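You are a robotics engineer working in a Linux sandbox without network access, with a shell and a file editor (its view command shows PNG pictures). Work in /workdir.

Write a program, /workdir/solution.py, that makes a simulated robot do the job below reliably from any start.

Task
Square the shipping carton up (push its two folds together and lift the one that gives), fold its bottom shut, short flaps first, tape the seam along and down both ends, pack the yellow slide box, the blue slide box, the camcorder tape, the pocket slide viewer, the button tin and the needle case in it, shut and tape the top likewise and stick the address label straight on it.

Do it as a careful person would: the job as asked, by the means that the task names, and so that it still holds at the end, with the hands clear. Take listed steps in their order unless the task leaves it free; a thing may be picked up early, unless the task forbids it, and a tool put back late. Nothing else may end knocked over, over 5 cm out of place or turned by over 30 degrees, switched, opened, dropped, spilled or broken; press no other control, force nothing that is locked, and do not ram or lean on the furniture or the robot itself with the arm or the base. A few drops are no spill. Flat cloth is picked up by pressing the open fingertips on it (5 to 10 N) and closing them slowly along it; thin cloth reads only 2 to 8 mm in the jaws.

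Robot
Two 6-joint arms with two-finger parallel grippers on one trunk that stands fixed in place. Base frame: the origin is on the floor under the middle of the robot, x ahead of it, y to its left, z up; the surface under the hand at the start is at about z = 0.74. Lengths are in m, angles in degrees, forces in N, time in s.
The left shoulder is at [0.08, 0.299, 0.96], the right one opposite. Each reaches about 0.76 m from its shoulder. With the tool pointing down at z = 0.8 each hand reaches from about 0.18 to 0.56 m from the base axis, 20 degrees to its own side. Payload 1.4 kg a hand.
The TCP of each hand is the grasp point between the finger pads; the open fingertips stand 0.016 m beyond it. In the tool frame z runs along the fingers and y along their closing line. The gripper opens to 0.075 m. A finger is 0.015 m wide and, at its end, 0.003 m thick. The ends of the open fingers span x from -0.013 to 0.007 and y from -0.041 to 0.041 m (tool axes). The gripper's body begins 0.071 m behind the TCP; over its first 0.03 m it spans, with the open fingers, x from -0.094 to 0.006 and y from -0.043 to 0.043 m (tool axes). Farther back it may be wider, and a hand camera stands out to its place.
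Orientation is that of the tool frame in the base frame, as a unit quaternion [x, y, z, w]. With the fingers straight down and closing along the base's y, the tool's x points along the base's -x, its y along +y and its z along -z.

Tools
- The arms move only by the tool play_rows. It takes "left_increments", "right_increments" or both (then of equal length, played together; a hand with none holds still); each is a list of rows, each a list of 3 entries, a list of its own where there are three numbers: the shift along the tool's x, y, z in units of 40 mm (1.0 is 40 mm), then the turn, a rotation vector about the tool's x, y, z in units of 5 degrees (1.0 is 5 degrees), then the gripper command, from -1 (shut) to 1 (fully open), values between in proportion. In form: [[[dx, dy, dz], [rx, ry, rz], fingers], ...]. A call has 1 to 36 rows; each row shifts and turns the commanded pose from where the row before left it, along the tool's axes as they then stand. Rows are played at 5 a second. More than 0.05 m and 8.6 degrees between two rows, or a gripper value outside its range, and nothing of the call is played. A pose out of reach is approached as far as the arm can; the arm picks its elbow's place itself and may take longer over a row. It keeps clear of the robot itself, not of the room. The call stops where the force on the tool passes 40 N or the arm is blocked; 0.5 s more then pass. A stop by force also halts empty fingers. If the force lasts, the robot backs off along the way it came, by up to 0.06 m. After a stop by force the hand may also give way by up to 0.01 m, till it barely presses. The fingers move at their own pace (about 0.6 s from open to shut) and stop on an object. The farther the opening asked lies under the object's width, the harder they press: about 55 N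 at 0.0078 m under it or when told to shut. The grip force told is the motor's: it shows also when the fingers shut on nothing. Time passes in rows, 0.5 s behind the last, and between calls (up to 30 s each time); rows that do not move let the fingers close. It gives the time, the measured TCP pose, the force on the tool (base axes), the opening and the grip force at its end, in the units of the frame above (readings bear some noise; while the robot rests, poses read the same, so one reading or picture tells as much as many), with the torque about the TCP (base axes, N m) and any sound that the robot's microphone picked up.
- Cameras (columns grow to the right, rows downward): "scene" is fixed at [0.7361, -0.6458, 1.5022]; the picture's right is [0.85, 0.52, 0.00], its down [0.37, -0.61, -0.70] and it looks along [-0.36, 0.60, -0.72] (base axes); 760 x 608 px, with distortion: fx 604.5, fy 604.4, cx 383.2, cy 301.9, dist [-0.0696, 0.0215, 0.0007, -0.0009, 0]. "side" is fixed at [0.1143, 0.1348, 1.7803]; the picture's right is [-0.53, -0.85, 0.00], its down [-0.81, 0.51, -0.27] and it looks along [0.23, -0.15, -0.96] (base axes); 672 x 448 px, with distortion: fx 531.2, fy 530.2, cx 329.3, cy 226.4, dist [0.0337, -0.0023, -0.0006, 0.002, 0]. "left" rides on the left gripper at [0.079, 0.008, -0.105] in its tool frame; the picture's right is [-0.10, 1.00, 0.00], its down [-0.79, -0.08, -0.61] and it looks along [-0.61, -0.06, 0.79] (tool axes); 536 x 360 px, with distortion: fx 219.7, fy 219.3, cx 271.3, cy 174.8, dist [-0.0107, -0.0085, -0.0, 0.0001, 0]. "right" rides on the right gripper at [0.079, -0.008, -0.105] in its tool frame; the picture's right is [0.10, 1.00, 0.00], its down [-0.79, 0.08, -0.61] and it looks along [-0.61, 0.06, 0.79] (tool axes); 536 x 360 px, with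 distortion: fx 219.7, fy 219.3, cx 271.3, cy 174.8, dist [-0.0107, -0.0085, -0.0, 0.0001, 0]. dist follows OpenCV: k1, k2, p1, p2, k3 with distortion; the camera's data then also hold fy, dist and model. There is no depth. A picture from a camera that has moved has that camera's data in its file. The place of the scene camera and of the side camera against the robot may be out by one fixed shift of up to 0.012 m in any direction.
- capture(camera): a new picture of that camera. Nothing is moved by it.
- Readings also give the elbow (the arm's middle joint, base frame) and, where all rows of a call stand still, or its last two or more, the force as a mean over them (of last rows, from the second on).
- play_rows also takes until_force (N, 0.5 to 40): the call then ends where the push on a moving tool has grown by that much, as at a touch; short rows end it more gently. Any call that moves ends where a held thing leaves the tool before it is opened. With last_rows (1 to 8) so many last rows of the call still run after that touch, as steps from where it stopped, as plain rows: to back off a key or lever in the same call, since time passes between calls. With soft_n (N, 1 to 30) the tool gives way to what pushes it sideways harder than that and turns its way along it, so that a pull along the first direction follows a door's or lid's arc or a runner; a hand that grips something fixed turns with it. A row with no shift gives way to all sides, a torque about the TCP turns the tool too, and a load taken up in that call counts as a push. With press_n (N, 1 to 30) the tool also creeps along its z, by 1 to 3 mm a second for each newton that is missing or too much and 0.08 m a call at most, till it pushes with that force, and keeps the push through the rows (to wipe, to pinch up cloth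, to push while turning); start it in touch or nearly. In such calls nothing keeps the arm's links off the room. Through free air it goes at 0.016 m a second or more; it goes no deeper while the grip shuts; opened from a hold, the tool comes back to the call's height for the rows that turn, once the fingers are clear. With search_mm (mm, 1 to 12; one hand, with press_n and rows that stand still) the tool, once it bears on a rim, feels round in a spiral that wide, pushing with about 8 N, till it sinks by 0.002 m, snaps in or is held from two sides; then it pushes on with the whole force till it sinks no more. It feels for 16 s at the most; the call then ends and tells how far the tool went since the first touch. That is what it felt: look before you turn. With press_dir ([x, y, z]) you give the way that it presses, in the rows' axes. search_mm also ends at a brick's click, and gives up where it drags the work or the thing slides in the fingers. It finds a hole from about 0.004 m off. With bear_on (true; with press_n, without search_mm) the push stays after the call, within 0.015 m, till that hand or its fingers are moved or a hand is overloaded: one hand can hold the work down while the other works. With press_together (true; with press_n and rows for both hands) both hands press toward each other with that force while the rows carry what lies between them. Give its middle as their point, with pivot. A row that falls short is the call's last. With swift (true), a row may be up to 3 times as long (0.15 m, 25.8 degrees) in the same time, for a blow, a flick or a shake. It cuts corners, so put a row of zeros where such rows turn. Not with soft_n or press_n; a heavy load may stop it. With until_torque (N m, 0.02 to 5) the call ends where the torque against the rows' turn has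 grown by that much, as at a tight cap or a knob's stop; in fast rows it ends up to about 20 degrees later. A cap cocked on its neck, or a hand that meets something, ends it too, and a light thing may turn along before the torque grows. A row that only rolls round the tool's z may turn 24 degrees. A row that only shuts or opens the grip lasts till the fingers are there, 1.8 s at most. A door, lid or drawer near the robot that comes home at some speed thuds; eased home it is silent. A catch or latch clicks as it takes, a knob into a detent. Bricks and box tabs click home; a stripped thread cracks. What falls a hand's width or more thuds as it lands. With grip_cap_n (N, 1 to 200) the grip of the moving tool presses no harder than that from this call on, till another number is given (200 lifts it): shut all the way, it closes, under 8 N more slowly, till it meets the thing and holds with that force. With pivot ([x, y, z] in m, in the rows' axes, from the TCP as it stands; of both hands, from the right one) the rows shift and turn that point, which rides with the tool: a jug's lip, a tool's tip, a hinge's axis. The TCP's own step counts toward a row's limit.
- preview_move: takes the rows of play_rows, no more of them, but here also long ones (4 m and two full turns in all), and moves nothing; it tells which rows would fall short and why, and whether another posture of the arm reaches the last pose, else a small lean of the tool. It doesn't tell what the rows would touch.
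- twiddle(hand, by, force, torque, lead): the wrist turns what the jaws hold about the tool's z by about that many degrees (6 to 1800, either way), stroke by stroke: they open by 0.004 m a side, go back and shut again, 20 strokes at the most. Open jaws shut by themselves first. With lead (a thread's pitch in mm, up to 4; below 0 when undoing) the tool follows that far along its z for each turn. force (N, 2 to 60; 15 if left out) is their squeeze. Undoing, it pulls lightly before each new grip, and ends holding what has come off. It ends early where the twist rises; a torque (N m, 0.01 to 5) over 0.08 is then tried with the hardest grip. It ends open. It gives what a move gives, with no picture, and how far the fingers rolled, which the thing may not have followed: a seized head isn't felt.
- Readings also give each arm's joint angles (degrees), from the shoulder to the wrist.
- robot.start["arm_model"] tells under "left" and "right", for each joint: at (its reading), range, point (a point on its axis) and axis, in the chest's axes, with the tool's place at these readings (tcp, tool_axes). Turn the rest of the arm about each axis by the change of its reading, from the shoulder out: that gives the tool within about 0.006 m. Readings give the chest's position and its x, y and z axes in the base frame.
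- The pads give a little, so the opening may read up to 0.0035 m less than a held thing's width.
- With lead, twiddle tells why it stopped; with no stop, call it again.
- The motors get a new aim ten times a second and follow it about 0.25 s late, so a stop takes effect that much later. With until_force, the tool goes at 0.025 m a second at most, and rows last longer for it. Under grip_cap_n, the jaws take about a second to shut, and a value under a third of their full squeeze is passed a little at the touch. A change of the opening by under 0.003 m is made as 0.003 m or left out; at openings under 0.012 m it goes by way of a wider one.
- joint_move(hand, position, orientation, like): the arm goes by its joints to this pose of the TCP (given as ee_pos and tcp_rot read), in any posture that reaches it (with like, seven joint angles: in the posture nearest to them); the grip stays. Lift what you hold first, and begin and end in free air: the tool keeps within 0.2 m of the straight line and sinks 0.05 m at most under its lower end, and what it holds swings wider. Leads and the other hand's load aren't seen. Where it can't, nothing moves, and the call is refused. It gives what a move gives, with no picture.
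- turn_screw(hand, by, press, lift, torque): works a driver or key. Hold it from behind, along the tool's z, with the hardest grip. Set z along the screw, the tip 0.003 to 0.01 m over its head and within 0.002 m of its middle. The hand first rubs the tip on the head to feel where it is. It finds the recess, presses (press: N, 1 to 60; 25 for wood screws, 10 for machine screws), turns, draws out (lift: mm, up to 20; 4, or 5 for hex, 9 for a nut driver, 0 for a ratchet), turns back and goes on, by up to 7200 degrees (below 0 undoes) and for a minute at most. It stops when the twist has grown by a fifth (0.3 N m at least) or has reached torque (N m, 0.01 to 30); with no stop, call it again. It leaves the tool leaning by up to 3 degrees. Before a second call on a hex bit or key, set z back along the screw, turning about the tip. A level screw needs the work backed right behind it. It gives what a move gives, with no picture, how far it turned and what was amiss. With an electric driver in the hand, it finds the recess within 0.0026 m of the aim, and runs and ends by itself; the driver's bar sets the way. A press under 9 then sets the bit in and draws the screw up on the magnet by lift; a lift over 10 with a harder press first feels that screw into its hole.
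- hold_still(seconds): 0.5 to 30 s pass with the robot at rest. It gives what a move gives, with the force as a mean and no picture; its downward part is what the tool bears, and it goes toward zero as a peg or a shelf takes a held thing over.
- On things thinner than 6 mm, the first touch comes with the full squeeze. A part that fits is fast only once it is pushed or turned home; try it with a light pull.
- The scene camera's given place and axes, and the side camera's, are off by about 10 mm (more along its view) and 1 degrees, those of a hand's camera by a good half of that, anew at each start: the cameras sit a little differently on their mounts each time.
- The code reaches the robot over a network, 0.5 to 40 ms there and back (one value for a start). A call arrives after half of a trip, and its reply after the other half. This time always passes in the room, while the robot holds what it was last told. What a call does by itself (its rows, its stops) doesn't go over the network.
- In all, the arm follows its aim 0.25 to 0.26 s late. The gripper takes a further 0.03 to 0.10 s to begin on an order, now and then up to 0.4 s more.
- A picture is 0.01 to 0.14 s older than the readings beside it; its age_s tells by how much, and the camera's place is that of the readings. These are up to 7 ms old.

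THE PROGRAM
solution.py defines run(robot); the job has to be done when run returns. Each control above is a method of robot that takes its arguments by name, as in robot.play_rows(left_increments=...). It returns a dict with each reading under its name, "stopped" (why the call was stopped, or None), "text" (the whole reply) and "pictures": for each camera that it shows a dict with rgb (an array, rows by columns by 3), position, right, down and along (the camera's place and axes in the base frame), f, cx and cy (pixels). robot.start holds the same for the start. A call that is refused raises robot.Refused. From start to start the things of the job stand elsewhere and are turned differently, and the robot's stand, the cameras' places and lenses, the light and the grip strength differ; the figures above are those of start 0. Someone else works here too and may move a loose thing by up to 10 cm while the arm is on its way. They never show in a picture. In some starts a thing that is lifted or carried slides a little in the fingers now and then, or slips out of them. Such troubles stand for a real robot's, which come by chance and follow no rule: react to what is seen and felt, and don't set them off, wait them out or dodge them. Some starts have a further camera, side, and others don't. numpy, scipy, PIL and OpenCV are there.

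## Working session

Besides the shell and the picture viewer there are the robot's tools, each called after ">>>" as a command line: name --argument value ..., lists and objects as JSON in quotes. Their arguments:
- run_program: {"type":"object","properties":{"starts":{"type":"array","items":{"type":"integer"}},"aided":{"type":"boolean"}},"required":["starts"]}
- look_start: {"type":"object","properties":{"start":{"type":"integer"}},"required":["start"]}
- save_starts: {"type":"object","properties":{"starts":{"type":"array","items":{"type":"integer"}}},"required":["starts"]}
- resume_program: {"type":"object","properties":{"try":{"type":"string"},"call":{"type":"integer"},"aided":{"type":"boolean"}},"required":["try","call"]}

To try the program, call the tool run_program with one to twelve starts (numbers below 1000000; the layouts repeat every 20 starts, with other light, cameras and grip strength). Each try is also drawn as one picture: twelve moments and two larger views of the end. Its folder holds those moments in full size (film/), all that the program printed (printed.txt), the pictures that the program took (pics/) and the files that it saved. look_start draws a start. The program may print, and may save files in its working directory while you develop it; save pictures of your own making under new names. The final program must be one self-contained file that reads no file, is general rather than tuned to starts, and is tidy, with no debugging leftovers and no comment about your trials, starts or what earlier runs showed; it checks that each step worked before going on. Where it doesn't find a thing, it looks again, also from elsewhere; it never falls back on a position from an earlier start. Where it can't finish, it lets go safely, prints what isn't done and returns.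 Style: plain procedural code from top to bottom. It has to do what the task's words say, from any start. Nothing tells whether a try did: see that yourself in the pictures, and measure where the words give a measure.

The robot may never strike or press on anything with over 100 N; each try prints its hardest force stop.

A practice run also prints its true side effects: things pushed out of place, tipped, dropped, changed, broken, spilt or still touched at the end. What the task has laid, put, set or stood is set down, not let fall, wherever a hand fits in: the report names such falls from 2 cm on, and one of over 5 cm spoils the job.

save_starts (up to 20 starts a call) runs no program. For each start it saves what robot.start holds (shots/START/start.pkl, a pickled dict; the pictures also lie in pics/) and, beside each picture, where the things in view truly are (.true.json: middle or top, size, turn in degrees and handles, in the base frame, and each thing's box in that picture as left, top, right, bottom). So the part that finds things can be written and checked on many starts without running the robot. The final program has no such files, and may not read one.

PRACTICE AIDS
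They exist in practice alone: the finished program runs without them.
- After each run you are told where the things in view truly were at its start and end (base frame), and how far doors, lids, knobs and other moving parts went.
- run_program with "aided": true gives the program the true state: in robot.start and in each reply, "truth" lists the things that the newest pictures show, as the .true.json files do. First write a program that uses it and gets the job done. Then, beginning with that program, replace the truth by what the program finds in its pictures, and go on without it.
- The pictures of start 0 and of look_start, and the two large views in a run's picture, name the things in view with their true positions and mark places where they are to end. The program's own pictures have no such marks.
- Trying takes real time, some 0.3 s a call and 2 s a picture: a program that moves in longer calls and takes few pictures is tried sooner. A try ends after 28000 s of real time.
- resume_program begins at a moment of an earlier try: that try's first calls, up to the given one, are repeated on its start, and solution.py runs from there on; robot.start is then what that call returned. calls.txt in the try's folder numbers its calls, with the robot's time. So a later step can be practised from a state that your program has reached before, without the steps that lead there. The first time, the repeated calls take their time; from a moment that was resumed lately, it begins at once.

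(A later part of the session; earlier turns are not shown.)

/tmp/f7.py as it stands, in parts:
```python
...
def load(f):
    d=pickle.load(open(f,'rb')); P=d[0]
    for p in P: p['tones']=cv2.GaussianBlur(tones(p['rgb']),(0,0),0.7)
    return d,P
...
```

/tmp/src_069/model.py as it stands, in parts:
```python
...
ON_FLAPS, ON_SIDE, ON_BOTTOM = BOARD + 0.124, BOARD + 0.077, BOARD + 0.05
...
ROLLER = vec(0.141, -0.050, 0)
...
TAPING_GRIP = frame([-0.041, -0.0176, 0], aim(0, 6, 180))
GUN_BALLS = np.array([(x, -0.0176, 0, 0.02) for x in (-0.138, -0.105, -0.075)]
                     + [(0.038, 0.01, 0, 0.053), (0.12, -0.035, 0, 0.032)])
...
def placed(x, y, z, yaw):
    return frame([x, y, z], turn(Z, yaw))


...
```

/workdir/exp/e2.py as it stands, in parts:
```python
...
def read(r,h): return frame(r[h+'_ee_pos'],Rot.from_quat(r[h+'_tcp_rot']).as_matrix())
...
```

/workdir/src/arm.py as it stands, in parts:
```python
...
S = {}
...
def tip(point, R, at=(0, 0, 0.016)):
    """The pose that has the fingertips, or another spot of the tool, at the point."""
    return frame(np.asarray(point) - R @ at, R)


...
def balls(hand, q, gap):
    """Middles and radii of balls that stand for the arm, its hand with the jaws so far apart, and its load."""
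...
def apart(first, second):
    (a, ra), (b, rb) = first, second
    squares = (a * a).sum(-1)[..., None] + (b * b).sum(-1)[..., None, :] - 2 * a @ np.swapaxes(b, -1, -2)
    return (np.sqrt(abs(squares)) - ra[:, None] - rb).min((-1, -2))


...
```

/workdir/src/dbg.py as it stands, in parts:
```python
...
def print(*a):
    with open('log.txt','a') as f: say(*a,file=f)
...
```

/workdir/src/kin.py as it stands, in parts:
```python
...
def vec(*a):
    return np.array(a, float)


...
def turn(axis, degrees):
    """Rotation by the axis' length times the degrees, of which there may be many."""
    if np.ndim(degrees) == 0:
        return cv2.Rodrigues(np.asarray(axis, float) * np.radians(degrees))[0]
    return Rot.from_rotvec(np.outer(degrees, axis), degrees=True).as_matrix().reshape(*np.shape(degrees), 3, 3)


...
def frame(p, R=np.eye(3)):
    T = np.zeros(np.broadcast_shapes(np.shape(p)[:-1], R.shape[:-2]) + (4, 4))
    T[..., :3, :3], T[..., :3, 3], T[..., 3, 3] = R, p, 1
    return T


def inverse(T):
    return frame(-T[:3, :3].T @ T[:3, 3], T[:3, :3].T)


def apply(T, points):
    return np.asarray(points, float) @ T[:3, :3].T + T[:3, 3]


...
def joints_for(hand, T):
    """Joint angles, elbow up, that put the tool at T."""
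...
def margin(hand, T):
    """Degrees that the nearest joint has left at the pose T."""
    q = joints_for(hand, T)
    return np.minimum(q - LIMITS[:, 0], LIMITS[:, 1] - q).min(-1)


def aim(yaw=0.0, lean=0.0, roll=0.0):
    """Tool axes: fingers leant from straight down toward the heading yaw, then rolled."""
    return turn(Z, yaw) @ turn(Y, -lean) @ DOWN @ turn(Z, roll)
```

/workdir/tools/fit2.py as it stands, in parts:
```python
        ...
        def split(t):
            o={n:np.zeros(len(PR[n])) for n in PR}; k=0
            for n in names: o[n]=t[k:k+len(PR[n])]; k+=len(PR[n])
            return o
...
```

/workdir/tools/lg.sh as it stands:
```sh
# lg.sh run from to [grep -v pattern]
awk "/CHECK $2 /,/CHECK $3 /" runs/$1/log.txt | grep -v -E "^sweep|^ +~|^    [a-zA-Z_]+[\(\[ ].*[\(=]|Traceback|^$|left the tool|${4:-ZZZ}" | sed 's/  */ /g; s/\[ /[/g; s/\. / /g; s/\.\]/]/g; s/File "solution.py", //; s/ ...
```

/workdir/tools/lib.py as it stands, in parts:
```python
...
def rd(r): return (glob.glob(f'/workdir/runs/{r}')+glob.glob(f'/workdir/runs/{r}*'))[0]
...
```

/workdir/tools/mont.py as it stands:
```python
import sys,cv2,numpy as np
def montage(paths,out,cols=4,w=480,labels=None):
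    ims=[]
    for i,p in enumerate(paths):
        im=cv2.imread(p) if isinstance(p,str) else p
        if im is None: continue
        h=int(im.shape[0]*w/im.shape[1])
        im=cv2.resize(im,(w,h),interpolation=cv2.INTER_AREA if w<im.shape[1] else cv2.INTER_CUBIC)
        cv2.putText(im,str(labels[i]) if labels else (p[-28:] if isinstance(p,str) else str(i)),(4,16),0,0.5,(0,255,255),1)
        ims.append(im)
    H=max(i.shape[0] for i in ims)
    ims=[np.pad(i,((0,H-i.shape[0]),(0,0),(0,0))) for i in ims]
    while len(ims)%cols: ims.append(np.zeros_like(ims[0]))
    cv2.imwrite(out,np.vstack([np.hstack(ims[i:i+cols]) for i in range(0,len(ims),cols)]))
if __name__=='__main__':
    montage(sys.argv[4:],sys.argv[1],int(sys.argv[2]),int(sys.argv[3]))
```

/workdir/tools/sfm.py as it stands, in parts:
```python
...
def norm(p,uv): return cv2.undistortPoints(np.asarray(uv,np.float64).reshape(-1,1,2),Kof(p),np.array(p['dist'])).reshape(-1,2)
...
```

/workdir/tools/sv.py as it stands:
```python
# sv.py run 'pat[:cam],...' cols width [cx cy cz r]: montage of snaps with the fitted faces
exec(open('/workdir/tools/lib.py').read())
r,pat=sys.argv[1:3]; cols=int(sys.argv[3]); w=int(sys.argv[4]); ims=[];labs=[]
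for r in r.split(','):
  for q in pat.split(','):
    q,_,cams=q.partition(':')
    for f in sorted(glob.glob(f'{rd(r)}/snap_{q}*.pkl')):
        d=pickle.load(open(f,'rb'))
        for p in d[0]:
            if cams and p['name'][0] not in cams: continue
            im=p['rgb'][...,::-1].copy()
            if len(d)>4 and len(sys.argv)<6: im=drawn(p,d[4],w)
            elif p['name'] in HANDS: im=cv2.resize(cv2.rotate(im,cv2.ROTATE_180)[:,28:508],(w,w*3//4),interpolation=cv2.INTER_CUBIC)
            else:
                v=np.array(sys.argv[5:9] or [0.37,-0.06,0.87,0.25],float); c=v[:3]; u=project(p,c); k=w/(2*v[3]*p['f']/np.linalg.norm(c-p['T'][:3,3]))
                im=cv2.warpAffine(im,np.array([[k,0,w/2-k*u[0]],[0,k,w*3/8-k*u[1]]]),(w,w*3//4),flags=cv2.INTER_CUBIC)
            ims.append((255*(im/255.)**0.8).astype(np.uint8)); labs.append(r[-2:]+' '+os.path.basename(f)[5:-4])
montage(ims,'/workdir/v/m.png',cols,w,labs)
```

View /workdir/v/m.png

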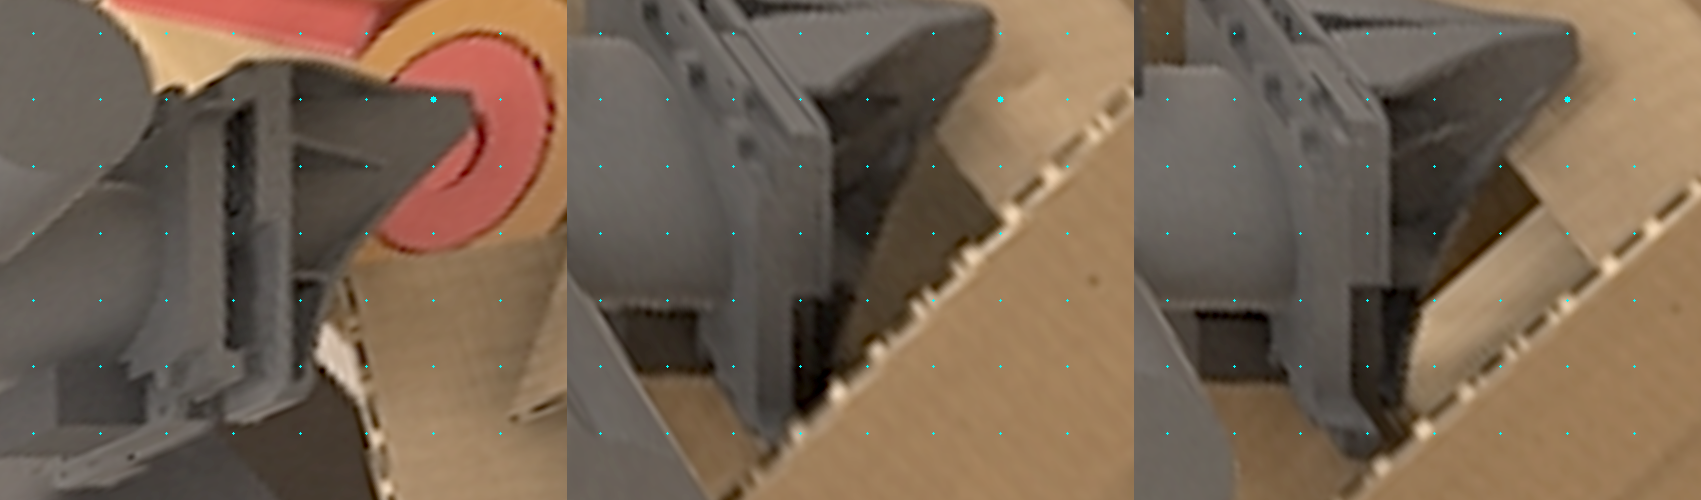

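```bash
cd /workdir && sh tools/lg.sh 070_start308 open0 ZZ | cut -c1-190 | head -32; python3 tools/sv.py 070_start308 '018,020,025,03[05],*failed' 4 400 0.34 -0.12 0.96 0.14
```

```text
CHECK open0 113 t 141.4 wall 211
5 beside [.308, -.098, .751] -90.0 0 lw=19 | l [.299 .028 .748] e[0 -1 -4] f[0 -1 -3] w0.0 r [.308 -.366 .772] e[-2 1 -1] f[0 0 -3] w0.0
6 over [.378, -.176, .758] -89.0 4 lw=134 | l [.373 -.05 .749] e[2 8 -11] f[0 -4 0] w0.0 r [.373 -.211 .842] e[-3 -4 -3] f[1 4 -5] w0.0
 MOVED [-.089 -.012 0 11 ] .3227548510975946 .5232630232730714
7 carton [.367 -.164 .826] -87.3 by [-8 10 1] 1.1 th 87 [2 1 1 2] s0.52 vs truth [-8 2 -3] 2.1 tilt 1 lw=87
8 carton [.368 -.163 .826] -87.5 by [1 0 1] -.2 th 87 [-0 2 -1 4] s0.44 vs truth [-7 2 -2] 1.7 tilt 0 lw=87
CHECK tube 136 t 169.8 wall 258
9 carton [.366 -.163 .826] -88.1 by [-2 0 2] -.6 th 87 [1 1 0 -1] s0.57 vs truth [-8 3 -2] 1.1 tilt 0 lw=87
10 tipped [.387, -.16, .796] -90.0 23 bbf=-2 lw=85 | l [.35 -.183 .979] e[-3 -2 -7] f[1 0 0] w2.6 r [.279 -.302 1.052] e[2 -2 -3] f[-2 0 3] w0.0
11 tape gun [.344 -.457 .78 ] 5 [.76 .77] vs truth [-2 4 2] 1 tilt 0
12 carton [.351 -.086 .873] -66.9 by [4 4 5] -4.9 th 93 [1 1 2 7] s0.41 vs truth [-2 8 -10] -5.6 tilt 7 lw=85
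CHECK stood 176 t 214.4 wall 336
13 carton [.335 -.095 .873] -59.7 by [-15 -9 2] 7.3 th 92 [1 4 -3 3] s0.34 vs truth [-17 -3 -10] 1.7 tilt 7 lw=85
take | l [.247 -.09 .982] e[2 0 4] f[-1 1 1] w2.6 r [.385 -.316 .857] e[10 -1 -1] f[-3 -2 4] w49.9
14 carton [.347 -.087 .873] -62.0 by [7 10 5] .0 th 90 [-4 3 3 5] s0.54 vs truth [-4 5 -10] .4 tilt 7 fbf=5 lw=84
right a4 r58 F2.5 | l [.249 -.089 .982] e[-1 -1 4] f[0 -2 -1] w2.6 r [.35 -.209 .975] e[0 2 1] f[-1 2 2] w0.0
15 right a17 r60 F5.5 [.281, -.12, .873] -62.0 85 fbf=3 lw=120 | l [.251 -.088 .982] e[1 0 4] f[2 -4 -1] w2.6 r [.345 -.197 .975] e[6 -6 5] f[-3 6 -1] w0.0
16 right a23 r61 F5.5 [.283, -.12, .873] -62.0 87 lw=133 | l [.255 -.086 .982] e[4 1 4] f[1 -4 -1] w2.6 r [.345 -.19 .974] e[11 -8 10] f[-3 6 -5] w0.0
17 right a31 r62 F7.5 [.285, -.118, .874] -61.0 90 fbf=-2 lw=135 rbf=6 | l [.259 -.084 .983] e[8 4 5] f[1 -6 -2] w2.6 r [.349 -.179 .972] e[15 -3 12] f[-4 6 -9] w0.0
18 right a41 r58 F9.5 [.286, -.119, .874] -61.0 90 fbf=-3 lw=135 rbf=6 | l [.258 -.085 .983] e[8 3 5] f[1 -6 -1] w2.6 r [.354 -.168 .963] e[20 2 9] f[-5 6 -10] w0.0
19 right a53 r54 F11 [.284, -.12, .873] -62.0 90 fbf=-2 lw=135 rbf=6 | l [.256 -.085 .982] e[6 2 4] f[1 -6 -1] w2.6 r [.361 -.158 .952] e[26 4 6] f[-5 6 -11] w0.0
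20 right a57 r51 F11 [.282, -.121, .873] -62.0 90 fbf=-2 rbf=5 | l [.255 -.086 .982] e[5 2 4] f[0 -4 -1] w2.6 r [.364 -.156 .947] e[28 0 12] f[-4 4 -14] w0.0
21 right a64 r47 F11 [.281, -.121, .873] -62.0 90 fbf=-2 rbf=5 | l [.254 -.086 .982] e[4 2 4] f[0 -3 -1] w2.6 r [.367 -.154 .94 ] e[30 -1 9] f[-4 4 -13] w0.0
22 right a67 r46 F11 [.281, -.121, .873] -62.0 90 fbf=-2 rbf=5 | l [.253 -.087 .982] e[3 1 4] f[0 -2 -1] w2.6 r [.37 -.153 .938] e[31 -1 13] f[-3 3 -15] w0.0
23 right a67 r46 F11 [.281, -.121, .873] -62.0 90 fbf=-2 rbf=5 | l [.253 -.087 .982] e[2 1 4] f[0 -1 -1] w2.6 r [.37 -.153 .938] e[30 -2 16] f[-2 3 -16] w0.0
24 right a67 r46 F11 [.281, -.121, .873] -62.0 90 fbf=-2 rbf=5 | l [.254 -.086 .982] e[4 2 4] f[0 -1 -1] w2.6 r [.37 -.153 .938] e[30 -2 16] f[-2 3 -16] w0.0
25 right a67 r46 F11 [.281, -.121, .873] -62.0 90 fbf=-2 rbf=5 | l [.253 -.087 .982] e[3 1 4] f[0 -1 -1] w2.6 r [.37 -.152 .938] e[30 -2 16] f[-2 3 -16] w0.0
26 right a67 r46 F11 [.281, -.121, .873] -62.0 90 fbf=-2 rbf=5 | l [.253 -.087 .982] e[2 1 4] f[0 -1 -1] w2.6 r [.37 -.152 .938] e[30 -2 16] f[-2 3 -16] w0.0
27 right a67 r46 F11 [.281, -.121, .873] -62.0 90 fbf=-2 rbf=5 | l [.253 -.087 .982] e[2 1 4] f[0 -1 -1] w2.6 r [.37 -.152 .938] e[30 -2 16] f[-2 3 -16] w0.0
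right a9 r56 F2.5 | l [.247 -.09 .982] e[-3 -3 4] f[1 -2 -1] w2.6 r [.343 -.208 .973] e[-3 6 -1] f[-1 1 3] w0.0
28 right a26 r57 F5.5 [.272, -.126, .873] -64.0 90 lw=98 rbf=17 | l [.248 -.089 .982] e[-2 -2 4] f[2 -4 -1] w2.6 r [.336 -.193 .97 ] e[2 -4 2] f[-3 5 -1] w0.0
```

View /workdir/v/m.png

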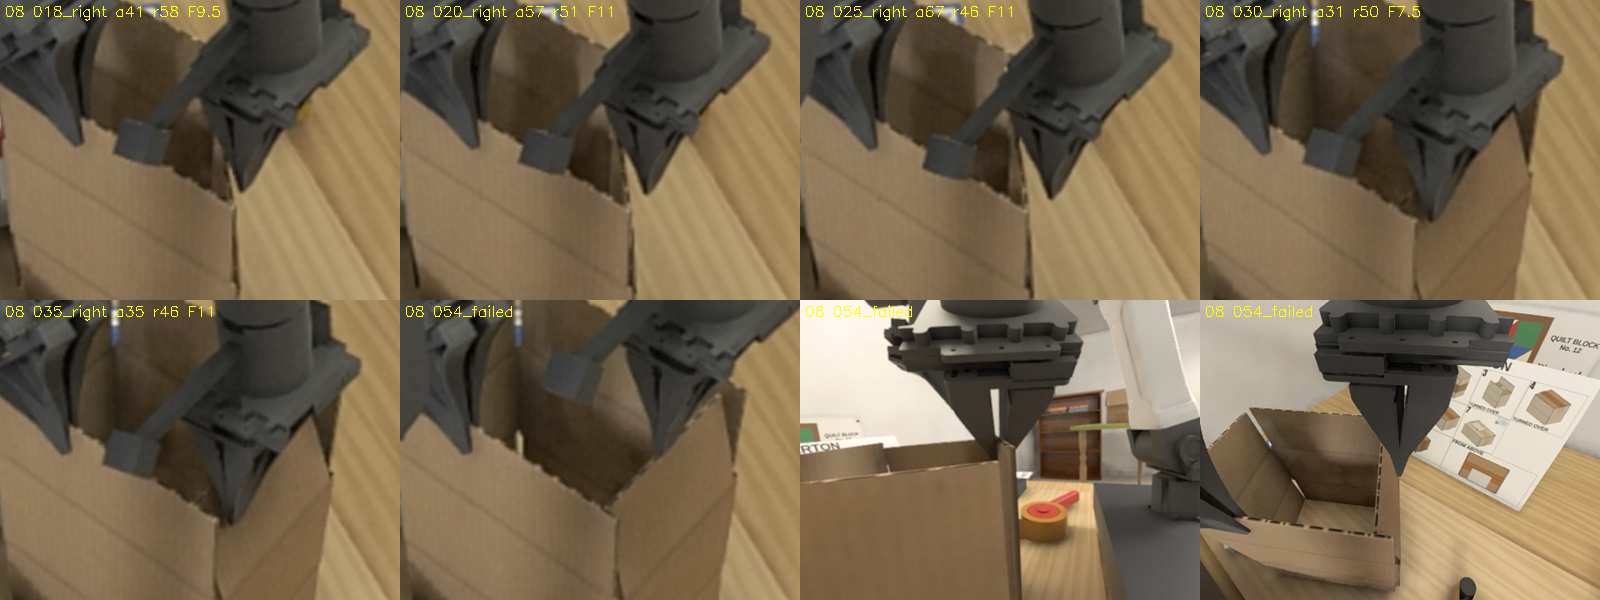

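```bash
cd /workdir && head -20 runs/070_start308/log.txt | cut -c1-150 | grep -v sweep; python3 tools/sv.py 070_start308 '012:sl,013:l' 3 500; python3 -c "
import pickle
s,_=pickle.load(open('runs/070_start308/ck_stood.pkl','rb')); print(s['bay'],s['gun home'][:3,3],s['flat'][:3,3])"
```

```text
cal 6214
0 flat [ 0.308 -0.099  0.002] 0 [0.9  0.33] vs truth [  -6.    3. -749.] 1 tilt 0
0 yellow slide box [0.503 0.123 0.761] 15 [0.85 0.84] vs truth [-14.   6.  -3.] 1 tilt 0
0 blue slide box [0.418 0.276 0.763] 164 [0.89 0.7 ] vs truth [-16.   8.   2.] 1 tilt 10
0 camcorder tape [0.312 0.244 0.758] 97 [0.85 0.77] vs truth [-15.   3.  -0.] 1 tilt 0
0 needle case [0.321 0.082 0.759] 14 [0.76 0.8 ] vs truth [-13.   4.   0.] 1 tilt 0
0 button tin [0.24  0.171 0.764] -31 [0.8  0.85] vs truth [-14.   2.   2.] -32 tilt 0
0 pocket slide viewer [0.226 0.086 0.768] -89 [0.85 0.79] vs truth [-12.   2.   2.] 2 tilt 0
0 tape gun [ 0.344 -0.456  0.779] 5 [0.87 0.83] vs truth [-2.  5.  1.] 1 tilt 0
0 address label [ 0.413 -0.598  0.823] 1 [0.96 0.65] vs truth [ 4.  6. -1.] 2 tilt 0
level -4.282568190110872e-05 [-0.99  -0.056] [-0.     0.112 -0.564 -0.147  0.657 -0.039  0.121 -0.105]
CHECK cal 63 t 86.2 wall 127
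CHECK clear0 63 t 86.2 wall 127
1 flat by [ 2. -0. -0.] [-0.3  0.4] s0.41 [0.314, -0.102, 0.751] bw=178 lw=2 rw=2
-0.09658155215989327 [ 0.34398317 -0.45630315  0.77811615] [ 0.30755411 -0.09925631  0.        ]
```

View /workdir/v/m.png

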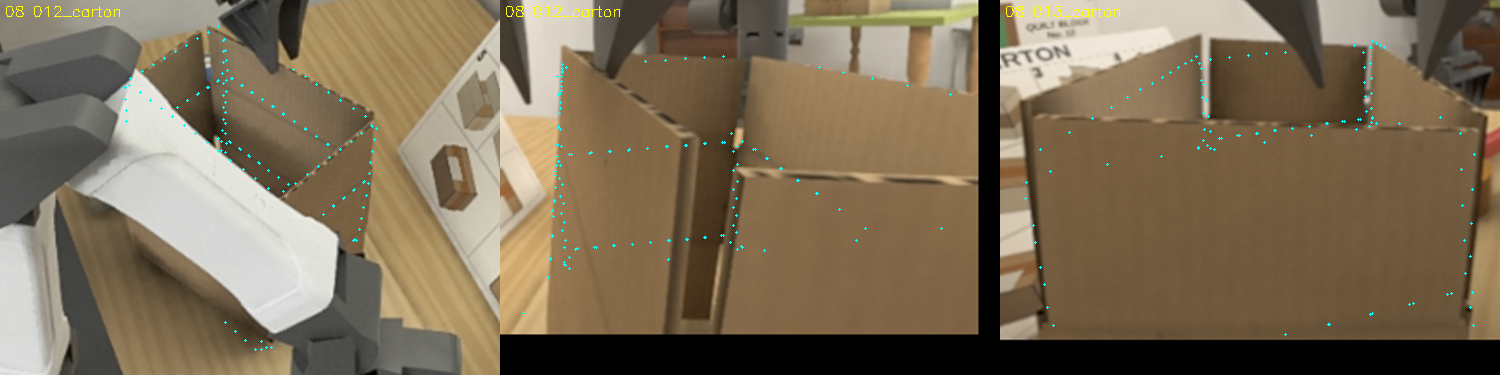

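```bash
cd /workdir && cat > tools/mv.py <<'E'
# mv.py runs...: things whose true place changed between snaps
exec(open('/workdir/tools/lib.py').read())
for r in sys.argv[1:]:
    last={k:(v['centre'],v.get('yaw')) for k,v in pickle.load(open(glob.glob(rd(r)+'/ck_*.pkl')[0],'rb'))[0].get('truth0',{}).items()}; out=[]
    for f in sorted(glob.glob(rd(r)+'/snap_*.pkl')):
        for k,t in pickle.load(open(f,'rb'))[1].items():
            if k.startswith('shipping') or 'label' in k: continue
            c=np.array(t['centre'])
            if k in last and 0.006<np.linalg.norm(c-last[k][0]) and abs(c[2]-last[k][0][2])<0.002 and c[2]<0.78: out.append('%s %s %s'%(os.path.basename(f)[5:-4],k.split()[-1 if 'gun' in k else 0],((c-last[k][0])[:2]*1000).round().astype(int)))
            last[k]=(c,t.get('yaw'))
    print(r,' | '.join(out))
E
python3 tools/mv.py $(ls runs | grep -E "^07|^069"); grep -a -v "^$" runs/070_start308/printed.txt | tail; python3 tools/sv.py 070_start308 '013:s,014,015' 4 400 0.36 -0.06 0.8 0.22
```

```text
Stopped: the right flap jams. Not done: fold the bottom shut, tape the bottom, turn the carton over, pack the goods, fold the top shut, tape the top, stick the label on, put the tape gun back.Traceback (most recent call last):
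  File "/workdir/tools/mv.py", line 4, in <module>
    last={k:(v['centre'],v.get('yaw')) for k,v in pickle.load(open(glob.glob(rd(r)+'/ck_*.pkl')[0],'rb'))[0].get('truth0',{}).items()}; out=[]
             ~^^^^^^^^^^
KeyError: 'centre'
```

View /workdir/v/m.png

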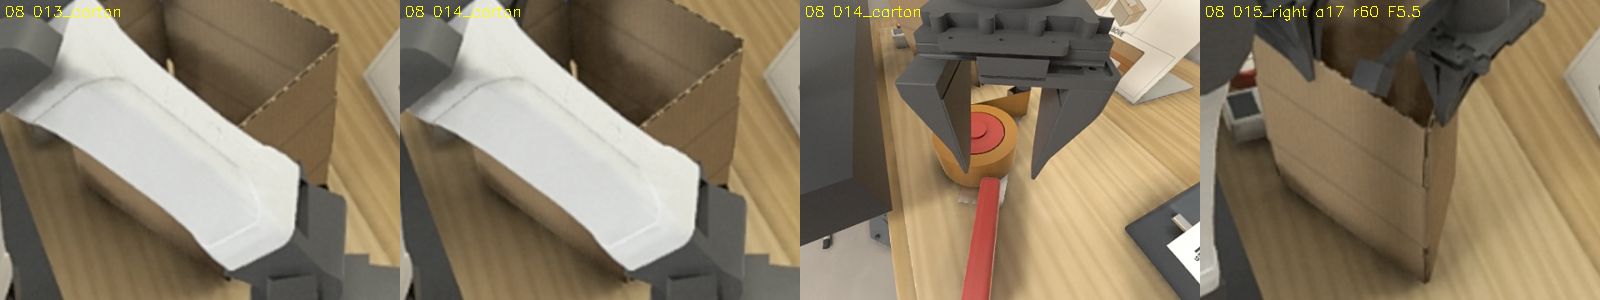

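```bash
cd /workdir && sed -i "s/.get('truth0',{}).items()}/.get('truth0',{}).items() if 'centre' in v}/; s/if k.startswith('shipping') or/if 'centre' not in t or k.startswith('shipping') or/" tools/mv.py; python3 tools/mv.py $(ls runs | grep -E "^07|^069")
```

```text
069_start0 003_box button [-1 30] | 005_tape yellow [-52 180] | 007_flat camcorder [44 35] | 018_carton gun [-72 -11] | 047_gun camcorder [24 30] | 047_gun button [-4  5]
069_start10 003_box yellow [-27 347] | 005_flat blue [-125  162] | 016_carton gun [-115 -103] | 064_box pocket [9 7] | 082_carton yellow [27  2] | 082_carton blue [25  6] | 082_carton pocket [23 -1] | 082_carton button [20  4] | 092_carton yellow [ 67 -27] | 092_carton blue [ 74 -40] | 092_carton pocket [ 78 -18] | 101_carton button [ 87 -35] | 113_carton yellow [-51  76] | 113_carton blue [-40  60] | 113_carton pocket [-44  63]Traceback (most recent call last):
  File "/workdir/tools/mv.py", line 4, in <module>
    last={k:(v['centre'],v.get('yaw')) for k,v in pickle.load(open(glob.glob(rd(r)+'/ck_*.pkl')[0],'rb'))[0].get('truth0',{}).items() if 'centre' in v}; out=[]
                                                                   ~~~~~~~~~~~~~~~~~~~~~~~~~~~~^^^
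IndexError: list index out of range
```

```bash
cd /workdir && sed -i "s/    for f in sorted(glob.glob(rd(r)+'\/snap_\*.pkl')):/    for f in sorted(glob.glob(rd(r)+'\/snap_*.pkl'))[:70]:/" tools/mv.py; python3 tools/mv.py $(ls runs | grep -E "^07|^069" | while read r; do ls runs/$r/ck_* >/dev/null 2>&1 && echo $r; done | tail -n +3) | cut -c1-330
```

```text
069_start13 005_flat camcorder [186 175] | 016_carton gun [-112  -41] | 067_wall2 blue [6 0] | 067_wall2 pocket [0 7]
069_start17 012_carton gun [-113 -127]
069_start4 003_flat yellow [-21 207] | 014_carton gun [-127 -171]
069_start8 012_carton gun [-92  50] | 050_edge needle [-16  31] | 051_wall2 pocket [-21  24] | 051_wall2 needle [-17  25] | 052_gun pocket [-46 117] | 052_gun needle [-38 118]
070_start1006 003_flat yellow [43 31] | 014_carton gun [ -75 -118] | 062_box pocket [9 2]
070_start104 003_flat yellow [ -3 190] | 014_carton gun [-100 -171]
070_start205 003_flat camcorder [11 29] | 014_carton gun [ -95 -172]
070_start308 005_beside needle [ 87 -30] | 012_carton gun [-83  50] | 014_carton needle [7 0] | 015_right a17 r60 F5.5 needle [-21  28] | 016_right a23 r61 F5.5 pocket [-6  4]
070_start412 003_flat camcorder [-19  49] | 014_carton gun [ -97 -169]
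070_start513 005_flat camcorder [18 -3] | 010_over camcorder [ 13 -26] | 016_carton gun [-87 -53]
070_start617 012_carton gun [ -94 -134]
070_start720 003_box button [-4 27] | 005_tape yellow [-43 179] | 005_tape needle [ 88 -12] | 007_flat camcorder [45 33] | 018_carton gun [-80 -13]
070_start802 003_flat yellow [-33 272] | 014_carton gun [ -84 -123]
070_start903 003_flat blue [-37  97] | 014_carton gun [ -72 -123]
```

```bash
cd /workdir && for r in runs/069_* runs/070_*; do echo $(basename $r) $(grep -a "slid " $r/log.txt | sed 's/  */ /g; s/\[ /[/g; s/\. / /g; s/\.\]/]/g; s/slid//' | awk '{printf "%s;", $0}') $(grep -a -c "left the tool" $r/log.txt) $(grep -a -o "heard: [a-z]*" $r/log.txt | sort | uniq -c | grep -v -E "rip|snap"); done | cut -c1-330; grep -a -h -B1 -A1 "left the tool" runs/070_start1006/log.txt | cut -c1-140 | head -30; grep -a -h MOVED runs/070_*/log.txt | wc -l
```

```text
069_start0 [-2 0 6] [3 0.3]; [-0 0 -2] [4.7 0.1]; 1
069_start10 [2 0 5] [3.3 -0.5]; [1 1 -0] [1.4 0.4]; [1 -0 8] [2.5 -0.4]; [0 1 -0] [1.7 0.4]; 2
069_start12 0
069_start13 [-1 -0 2] [4.4 0.9]; [0 0 -2] [-0.6 0.1]; [3 1 6] [4.2 -0.1]; [0 0 -0] [2.4 -0.2]; [1 0 5] [4.3 0.7]; 0
069_start17 [0 -0 7] [3.9 0.2]; [0 1 -0] [0.6 -0.2]; [1 -0 7] [3.9 0 ]; [0 -0 -4] [0.5 0.4]; [4 0 11] [3 -0]; 0
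069_start4 [8 -1 -1] [-7.3 -1.4]; [-2 1 2] [-0.1 1.1]; 1
069_start5 0
069_start8 [-0 0 4] [4.6 0.1]; [0 0 -1] [0.1 0.3]; [2 0 4] [4.3 -0.2]; [1 1 -1] [2.1 -0.2]; 1
070_start1006 [1 0 7] [1.7 -0.1]; [0 1 0] [1.4 0.4]; [1 0 9] [2.2 0 ]; [-0 0 -1] [0 0.8]; 2
070_start104 [0 0 3] [3 0.2]; [0 0 -0] [0.7 0.4]; [0 0 6] [3.8 -0.1]; [0 1 -1] [0.4 0.3]; [2 0 6] [4.4 -0.1]; [0 1 -3] [-1.3 0.4]; 1
070_start205 [-1 0 10] [3.7 -0.2]; [0 0 -2] [-0.8 0.7]; [1 0 5] [3.9 -0 ]; [0 1 -1] [0.1 0.1]; [2 0 7] [3.4 0.1]; 1
070_start308 1
070_start412 1
070_start513 1
070_start617 [-0 -0 7] [4.3 -0.1]; [0 1 -1] [0.4 -0 ]; [1 1 5] [4.2 -0.1]; [0 -0 0] [1.5 0.4]; [2 -0 5] [4.1 0.3]; [0 1 -0] [1.3 0 ]; 1
070_start720 [3 0 6] [2.7 -0.4]; [2 -0 2] [-5.7 0.4]; 1
070_start802 [-1 0 5] [1.1 0.2]; [3 0 1] [2.3 0.4]; [1 0 9] [3.8 0.1]; [-0 1 1] [1 0.3]; [1 0 8] [4.1 0 ]; [0 1 -2] [-0 0.3]; [1 0 9] [2.5 0 ]; [1 0 2] [-0.8 0.4]; [-0 0 -0] [-0.1 0.2]; 4
070_start903 [2 0 9] [3.6 -0.2]; [0 0 -0] [0.4 0.2]; [1 -0 10] [3.6 0.3]; [0 0 -2] [-0.3 0.1]; [0 0 4] [3.3 0.4]; [0 0 -0] [1 -0]; [0 -0 10] [3.4 0.3]; [0 1 -1] [-0 -0.1]; [1 0 9] [3.6 -0 ]; [0 0 -0] [0.8 0.1]; [0 0 8] [4.3 0.3]; [0 1 -2] [-0.8 -0.1]; 1
11 carton [ 0.358 -0.001  0.826] -88.3 by [-2.  0.  3.] 0.2 th 91 [ 1. -0.  1. -2.] s0.56 vs truth [-10.   0.  -2.] 0.3 tilt 0 btf=-1 bw=89 
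  STOP 162 stopped in row 5 (left hand): the held thing left the tool; the commanded pose is now the measured one
12 tipped [0.379, 0.005, 0.799] -89.0 24 bbf=-1 btf=-1 bw=91 lw=88 rtf=1 rw=88
--
51 carton [ 0.402 -0.062  0.826] -82.9 by [-1.  1.  2.] 0.3 th 90 [-0. -1. -0. -1.] s0.53 vs truth [-11.   3.  -2.] -0.6 tilt 0 fbf=90 ltf=1
  STOP 441 stopped in row 4 (left hand): the held thing left the tool; the commanded pose is now the measured one
52 tipped [0.471, -0.058, 0.911] -82.0 154 fbf=90 lbf=89 ltf=1 lw=87 rtf=1 rw=87
7
```

```bash
cd /workdir && for s in 1006 903 802; do  sh tools/lg.sh 070_start$s upright packed | grep -a -E "^[0-9]+ (pocket|button|yellow|blue|camc|needle|pick|stow)|met|STOP" | sed 's/ r \[.*//; s/\(pick\|stow\) .*| l/\1/; s/ tilt 0//; s/slide //' | tr '\n' ';' | cut -c1-1500; echo; done
```

```text
54 pocket viewer [.218 .285 .763] -91 [.86 .71] vs truth [-10 -3 -3] -1;55 pick [.222 .278 .762] e[4 -2 3] f[-1 -2 -6] w65.0;57 stow [.398 -.115 .805] e[3 -8 13] f[2 -1 -3] w65.0;58 button tin [.22 .379 .762] 148 [.66 .83] vs truth [-8 3 0] -32;59 pick [.221 .386 .757] e[2 1 0] f[0 1 -4] w53.6;61 stow [.344 -.141 .788] e[1 -1 4] f[0 -2 -1] w53.6;62 yellow box [.456 .293 .763] 59 [.87 .76] vs truth [-10 -2 -1] 0;63 pick [.469 .313 .753] e[1 1 1] f[0 0 -2] w54.0;65 stow [.373 -.064 .785] e[1 -2 12] f[1 0 -2] w54.0;66 blue box [.524 .42 .759] 89 [.88 .59] vs truth [-3 -1 -3] -1 tilt 16;67 pick [.524 .443 .756] e[0 1 7] f[0 0 -2] w57.8;69 stow [.311 -.102 .777] e[-2 0 -2] f[0 0 0] w57.8;70 camcorder tape [.324 .289 .757] 0 [.79 .77] vs truth [-9 1 -1] 0;71 pick [.348 .291 .753] e[2 2 1] f[0 0 -3] w52.4;73 stow [.358 -.072 .804] e[-2 1 2] f[1 0 -2] w52.4;74 needle case [.323 .405 .757] 157 [.8 .81] vs truth [-7 1 -2] 0;75 pick [.344 .398 .753] e[2 2 1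] f[0 0 -3] w29.6;77 stow [.309 -.105 .8 ] e[-2 1 0] f[0 0 -1] w29.6;

76 pocket viewer [.224 .269 .763] 87 [.85 .7 ] vs truth [-21 1 -3] 1;77 pick [.229 .263 .752] e[5 1 2] f[0 -2 -3] w59.4;79 stow [.395 -.109 .778] e[0 -1 1] f[0 0 0] w59.4;80 button tin [.202 .377 .763] 151 [.68 .85] vs truth [-22 6 1] -30;81 pick [.202 .382 .758] e[2 -1 1] f[0 0 1] w53.8;83 stow [.344 -.151 .79 ] e[2 -3 5] f[0 -1 0] w53.2;84 yellow box [.51 .396 .762] 97 [.86 .74] vs truth [-21 8 1] 0 tilt 11;85 pick [.504 .417 .756] e[-4 -2 6] f[0 0 -1] w57.1;87 stow [.373 -.072 .804] e[-2 1 25] f[2 -1 -5] w53.8;88 blue box [.387 .365 .765] 155 [.87 .82] vs truth [-22 7 1] 1;89 pick [.411 .356 .754] e[4 0 1] f[0 0 0] w53.5;91 stow [.311 -.108 .773] e[-2 0 1] f[0 0 -1] w53.5;92 camcorder tape [.312 .29 .756] 2 [.77 .86] vs truth [-19 6 -2] 1;93 pick [.336 .292 .752] e[3 1 2] f[0 0 -1] w52.4;95 stow [.359 -.079 .8 ] e[-2 3 -2] f[1 0 -1] w52.4;96 needle case [.295 .44 .757] 116 [.81 .86] vs truth [-24 9 -2] 1;97 pick [.289 .462 .752] e[3 2 1] f[-1 0 1] w29.4;99 stow [.31 -.108 .792] e[-3 4 -9] f[0 0 1] w29.4;

77 pocket viewer [.221 .289 .765] -90 [.88 .67] vs truth [-9 -1 -1] 0;78 pick [.221 .282 .763] e[1 -2 3] f[0 -1 -2] w64.8;79 pocket viewer [.224 .292 .766] -92 [.86 .57] vs truth [-11 1 0] -1;80 pocket viewer [.226 .292 .766] -91 [.86 .71] vs truth [-9 1 0] 0;81 pick [.229 .285 .76 ] e[3 0 2] f[0 -1 -1] w62.2;83 stow [.398 -.111 .796] e[2 -4 6] f[2 -1 -2] w60.4;84 button tin [.22 .38 .762] 169 [.73 .85] vs truth [-10 2 0] -11;85 pick [.221 .386 .76 ] e[3 1 2] f[0 0 -2] w53.5;87 stow [.343 -.144 .789] e[0 -2 3] f[0 -2 -2] w53.5;88 yellow box [.433 .439 .763] -0 [.83 .78] vs truth [-12 4 -1] 1;89 pick [.457 .439 .756] e[2 0 4] f[0 0 -2] w53.8;91 stow [.373 -.063 .785] e[1 0 9] f[1 0 -2] w53.8;92 blue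 box [.494 .317 .764] 136 [.89 .81] vs truth [-10 1 -0] 0;93 pick [.508 .303 .751] e[-2 1 -2] f[0 0 -2] w53.8;95 stow [.315 -.1 .776] e[2 1 5] f[-1 0 -1] w53.8;96 camcorder tape [.369 .294 .758] 15 [.81 .81] vs truth [-10 2 -0] 1;97 pick [.393 .299 .754] e[3 -1 1] f[0 0 -2] w52.6;99 stow [.362 -.07 .804] e[0 1 4] f[0 0 -2] w52.6;100 needle case [.327 .427 .758] 27 [.82 .84] vs truth [-9 1 -1] 1;101 pick [.344 .438 .75 ] e[-2 1 -2] f[0 0 -2] w29.5;103 stow [.312 -.1 .796] e[-2 2 -2] f[0 0 -2] w29.5;
```

```bash
cd /workdir
cat > /tmp/r1.py <<'E'
exec(open('/workdir/tools/lib.py').read())
S['gun hold']=TAPING_GRIP; hold=TAPING_GRIP
S['carried']['right'] = np.c_[apply(inverse(hold), GUN_BALLS[:, :3]), GUN_BALLS[:, 3]]
def gun(C,x,z,dip):
    R = turn(Y, dip) @ turn(X, 90); return C @ frame(vec(x, 0, z) - R @ ROLLER, R) @ hold
for lev,h in ((ON_FLAPS,-46),(ON_BOTTOM,-52)):
  C0=placed(0.43,-0.095,lev,h)
  for e in (-5,0,5,10,15,20):
    p=apply(C0,[-0.075,0.054,0]); C=frame(p,turn(Z,e))@frame(-p)@C0
    print(h,e,C[:2,3],'gun',[int(margin('right',gun(C,*g))) for g in ((0.19,0.04,105),(0.16,0.04,105),(0.138,0,106),(0.124,0,108),(0.118,0.064,105),(-0.06,0.062,35),(-0.13,0.04,33),(-0.124,0,58),(0.19,0.1,105))],
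      'pinch',[[int(margin('right',C@tip([0.116+o,-0.052,z],aim(y,l,40)))) for o,z in((0.035,0.008),(0,-0.012))] for y,l in((125,58),(115,58),(115,66),(105,58))])
  for x in (-0.075,-0.055,-0.035,-0.015):
    for a in ((-40,50,-45),(-30,50,-40),(-30,58,-40)):
      E=C0@tip([x,0.054,0.05],aim(*a)); L=balls('left',joints_for('left',E),0)
      path=[(x, 0.062, np.interp(x, [-0.06, 0.035], [35, 100])) for x in np.linspace(0.04, -0.103, 8)]+[(-0.13,0.05,35),(-0.124,0.002,33),(-0.124,0.002,58)]
      print(x,a,int(margin('left',E)),[int(1000*apart(L,balls('right',joints_for('right',gun(C0,*g)),0.022))) for g in path])
E
python3 /tmp/r1.py
```

```text
-46 -5 [ 0.422 -0.096] gun [32, 34, 35, 36, 38, 40, 38, 38, 32] pinch [[30, 30], [32, 34], [24, 26], [37, 39]]
-46 0 [ 0.43  -0.095] gun [29, 31, 32, 32, 34, 35, 41, 34, 29] pinch [[29, 30], [31, 32], [23, 24], [35, 37]]
-46 5 [ 0.438 -0.093] gun [26, 27, 29, 29, 30, 31, 34, 30, 26] pinch [[16, 30], [30, 31], [22, 23], [33, 34]]
-46 10 [ 0.446 -0.091] gun [23, 24, 25, 25, 27, 28, 28, 27, 15] pinch [[-3, 17], [27, 30], [22, 22], [32, 33]]
-46 15 [ 0.453 -0.088] gun [14, 21, 22, 22, 23, 25, 23, 25, -6] pinch [[-14, 0], [10, 28], [8, 22], [31, 31]]
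-46 20 [ 0.46  -0.085] gun [-6, 11, 19, 19, 20, 23, 19, 23, -6] pinch [[-18, -14], [-6, 12], [-8, 8], [24, 30]]
-0.075 (-40, 50, -45) 46 [113, 92, 71, 42, 27, 17, 16, 19, 26, 26, 11]
-0.075 (-30, 50, -40) 52 [113, 92, 71, 41, 20, 9, 5, 7, 13, 14, 0]
-0.075 (-30, 58, -40) 46 [113, 92, 71, 52, 33, 18, 16, 15, 16, 12, 6]
-0.055 (-40, 50, -45) 46 [95, 75, 56, 33, 22, 16, 18, 26, 37, 32, 13]
-0.055 (-30, 50, -40) 53 [95, 75, 56, 30, 14, 5, 7, 14, 25, 17, 0]
-0.055 (-30, 58, -40) 47 [95, 75, 56, 40, 27, 16, 15, 19, 26, 21, 4]
-0.035 (-40, 50, -45) 47 [77, 59, 43, 28, 21, 18, 25, 34, 30, 32, 19]
-0.035 (-30, 50, -40) 53 [77, 59, 42, 23, 11, 7, 14, 24, 39, 15, 6]
-0.035 (-30, 58, -40) 48 [78, 60, 43, 32, 21, 15, 19, 27, 37, 24, 7]
-0.015 (-40, 50, -45) 47 [61, 45, 33, 25, 19, 25, 33, 28, 20, 35, 29]
-0.015 (-30, 50, -40) 54 [61, 45, 32, 18, 10, 13, 24, 30, 31, 17, 16]
-0.015 (-30, 58, -40) 48 [62, 46, 33, 27, 20, 19, 26, 30, 36, 25, 14]
-52 -5 [ 0.422 -0.095] gun [36, 39, 39, 37, 43, 32, 31, 33, 36] pinch [[31, 32], [34, 36], [26, 29], [40, 37]]
-52 0 [ 0.43  -0.095] gun [33, 35, 37, 37, 39, 30, 28, 31, 33] pinch [[30, 31], [33, 34], [25, 26], [38, 40]]
-52 5 [ 0.438 -0.094] gun [30, 32, 33, 33, 35, 28, 24, 26, 30] pinch [[30, 30], [31, 32], [23, 24], [36, 37]]
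-52 10 [ 0.446 -0.093] gun [27, 28, 29, 30, 31, 23, 21, 22, 27] pinch [[29, 30], [30, 31], [22, 23], [34, 35]]
-52 15 [ 0.454 -0.091] gun [24, 25, 26, 26, 28, 19, 19, 18, 24] pinch [[12, 30], [30, 30], [22, 22], [32, 33]]
-52 20 [ 0.461 -0.088] gun [21, 22, 23, 23, 24, 16, 17, 15, 17] pinch [[-6, 12], [25, 30], [22, 22], [31, 32]]
-0.075 (-40, 50, -45) 43 [113, 92, 71, 42, 27, 17, 16, 19, 26, 26, 11]
-0.075 (-30, 50, -40) 48 [113, 92, 71, 41, 20, 9, 5, 7, 13, 14, 0]
-0.075 (-30, 58, -40) 41 [113, 92, 71, 52, 33, 18, 16, 15, 16, 12, 6]
-0.055 (-40, 50, -45) 43 [95, 75, 56, 33, 22, 16, 18, 26, 37, 32, 13]
-0.055 (-30, 50, -40) 49 [95, 75, 56, 30, 14, 5, 7, 14, 25, 17, 0]
-0.055 (-30, 58, -40) 42 [95, 75, 56, 40, 27, 16, 15, 19, 26, 21, 4]
-0.035 (-40, 50, -45) 43 [77, 59, 43, 28, 21, 18, 25, 36, 28, 32, 19]
-0.035 (-30, 50, -40) 49 [77, 59, 42, 23, 11, 7, 14, 24, 39, 15, 6]
-0.035 (-30, 58, -40) 43 [78, 60, 43, 32, 21, 15, 19, 27, 38, 24, 7]
-0.015 (-40, 50, -45) 44 [61, 45, 33, 25, 19, 25, 34, 24, 16, 35, 29]
-0.015 (-30, 50, -40) 50 [61, 45, 32, 18, 10, 13, 24, 37, 32, 17, 16]
-0.015 (-30, 58, -40) 44 [62, 46, 33, 27, 20, 19, 26, 36, 36, 25, 14]
```

```bash
cd /workdir && for r in runs/069_* runs/070_*; do grep -a -A3 -E "^[0-9]+ iron" $r/log.txt | grep -a -A1 front46 | tr '\n' ' ' | sed 's/  */ /g; s/--/\n/g' | sed "s/^/$(basename $r) /; s/front46 \[[^]]*\]//; s/ [lr] \[[^]]*\]//g"; echo; done | grep -v '^$' | cut -c5-170
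```

```text
start0 29  -59.0 90 bbf=-1 bw=90 fbf=45 lbf=88 ltf=1 lw=89 rbf=92 e[3 0 0] f[-1 3 -3] w2.6 e[3 3 3] f[ 0 -1 -4] w0.0 
start10 27  -63.0 90 bbf=-1 bw=91 fbf=44 lbf=89 ltf=1 lw=88 rbf=94 e[-1 -1 1] f[-1 3 -4] w2.7 e[4 1 2] f[ 1 -2 -2] w0.0 
start10  91  -68.0 90 btf=44 bw=91 fbf=90 ftf=-1 lbf=89 ltf=85 lw=88 rtf=90 e[0 1 0] f[ 0 0 -4] w2.7 e[4 1 6] f[ 0 -2 -2] w0.0 
start13 28  -66.0 90 bbf=-1 bw=91 fbf=44 lbf=88 ltf=1 lw=88 rbf=91 e[-3 3 0] f[-1 4 -2] w2.4 e[2 1 5] f[ 0 1 -5] w0.0 
start17 23  -64.0 90 bbf=-1 btf=1 bw=91 fbf=45 lbf=88 lw=88 rbf=93 rw=88 e[ 0 -3 0] f[ 0 1 -3] w2.6 e[1 5 1] f[ 0 0 -6] w0.0 
start4 25  -66.0 90 bbf=-1 bw=91 fbf=44 lbf=88 ltf=1 lw=88 rbf=91 e[-3 -1 2] f[ 0 5 -2] w2.5 e[1 2 3] f[ 0 0 -3] w0.0 
start8 23  -63.0 90 bbf=-1 bw=88 fbf=43 lbf=84 ltf=1 lw=91 rbf=88 e[ 1 -3 3] f[-1 3 -4] w2.6 e[ 1 2 10] f[ 0 2 -6] w0.0 
start1006 25  -63.0 90 bbf=-1 bw=92 fbf=43 lbf=90 ltf=1 lw=87 rbf=95 e[-7 -1 0] f[-1 3 -3] w2.7 e[ 1 -2 1] f[ 0 -1 -5] w0.0 
start1006  89  -65.0 90 btf=45 lbf=89 ltf=90 lw=87 rtf=95 e[-1 2 1] f[ 0 4 -3] w2.7 e[5 1 1] f[ 0 -3 -2] w0.0 
start104 25  -70.0 90 bbf=-1 bw=87 fbf=43 lbf=83 lw=92 rbf=90 e[-3 -6 3] f[ 0 5 -4] w2.6 e[2 5 8] f[-1 -1 -4] w0.0 
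start205 25  -64.0 90 bbf=-1 bw=90 fbf=44 lbf=91 lw=90 rbf=94 e[ 0 -3 0] f[ 0 0 -3] w2.6 e[2 3 2] f[ 0 0 -3] w0.0 
start412 25  -66.0 95 bbf=-1 bw=89 fbf=9 lbf=67 ltf=1 lw=90 rbf=78 e[11 -5 22] f[-3 4 -5] w14.3 e[25 18 25] f[-4 -3 -9] w0.0 
start513 27  -70.0 97 bbf=-1 bw=89 fbf=9 lbf=67 ltf=-2 lw=90 rbf=76 e[15 -8 29] f[-4 4 -6] w12.1 e[23 14 28] f[-4 -2 -9] w0.0 
start617 23  -63.0 90 bbf=-1 bw=89 fbf=44 lbf=87 ltf=1 lw=90 rbf=91 e[-1 0 -1] f[ 0 2 -3] w2.6 e[6 2 4] f[ 0 -2 -2] w0.0 
start720 29  -60.0 90 bbf=-1 bw=92 fbf=44 lbf=88 ltf=1 lw=87 rbf=92 e[1 0 0] f[-1 3 -3] w2.6 e[6 3 5] f[ 0 -1 -3] w0.0 
start802 26  -63.0 90 bbf=-1 bw=89 fbf=44 lbf=85 lw=90 rbf=89 e[0 0 2] f[ 0 4 -2] w2.6 e[1 1 8] f[ 0 0 -4] w0.0 
start802  115  -65.0 90 btf=44 bw=90 fbf=90 ftf=-1 ltf=86 lw=89 rtf=90 e[1 0 1] f[ 0 1 -4] w2.8 e[0 3 7] f[ 0 0 -4] w0.0 
start903 25  -64.0 90 bbf=-1 bw=92 fbf=44 lbf=88 lw=87 rbf=92 e[-5 1 1] f[-1 4 -4] w2.5 e[5 2 4] f[ 1 -1 -2] w0.0 
start903  111  -67.0 90 btf=44 fbf=90 ftf=-1 lbf=89 ltf=89 lw=87 rtf=93 e[-5 5 0] f[-1 4 -2] w2.5 e[5 1 4] f[ 1 -1 -2] w0.0 
```

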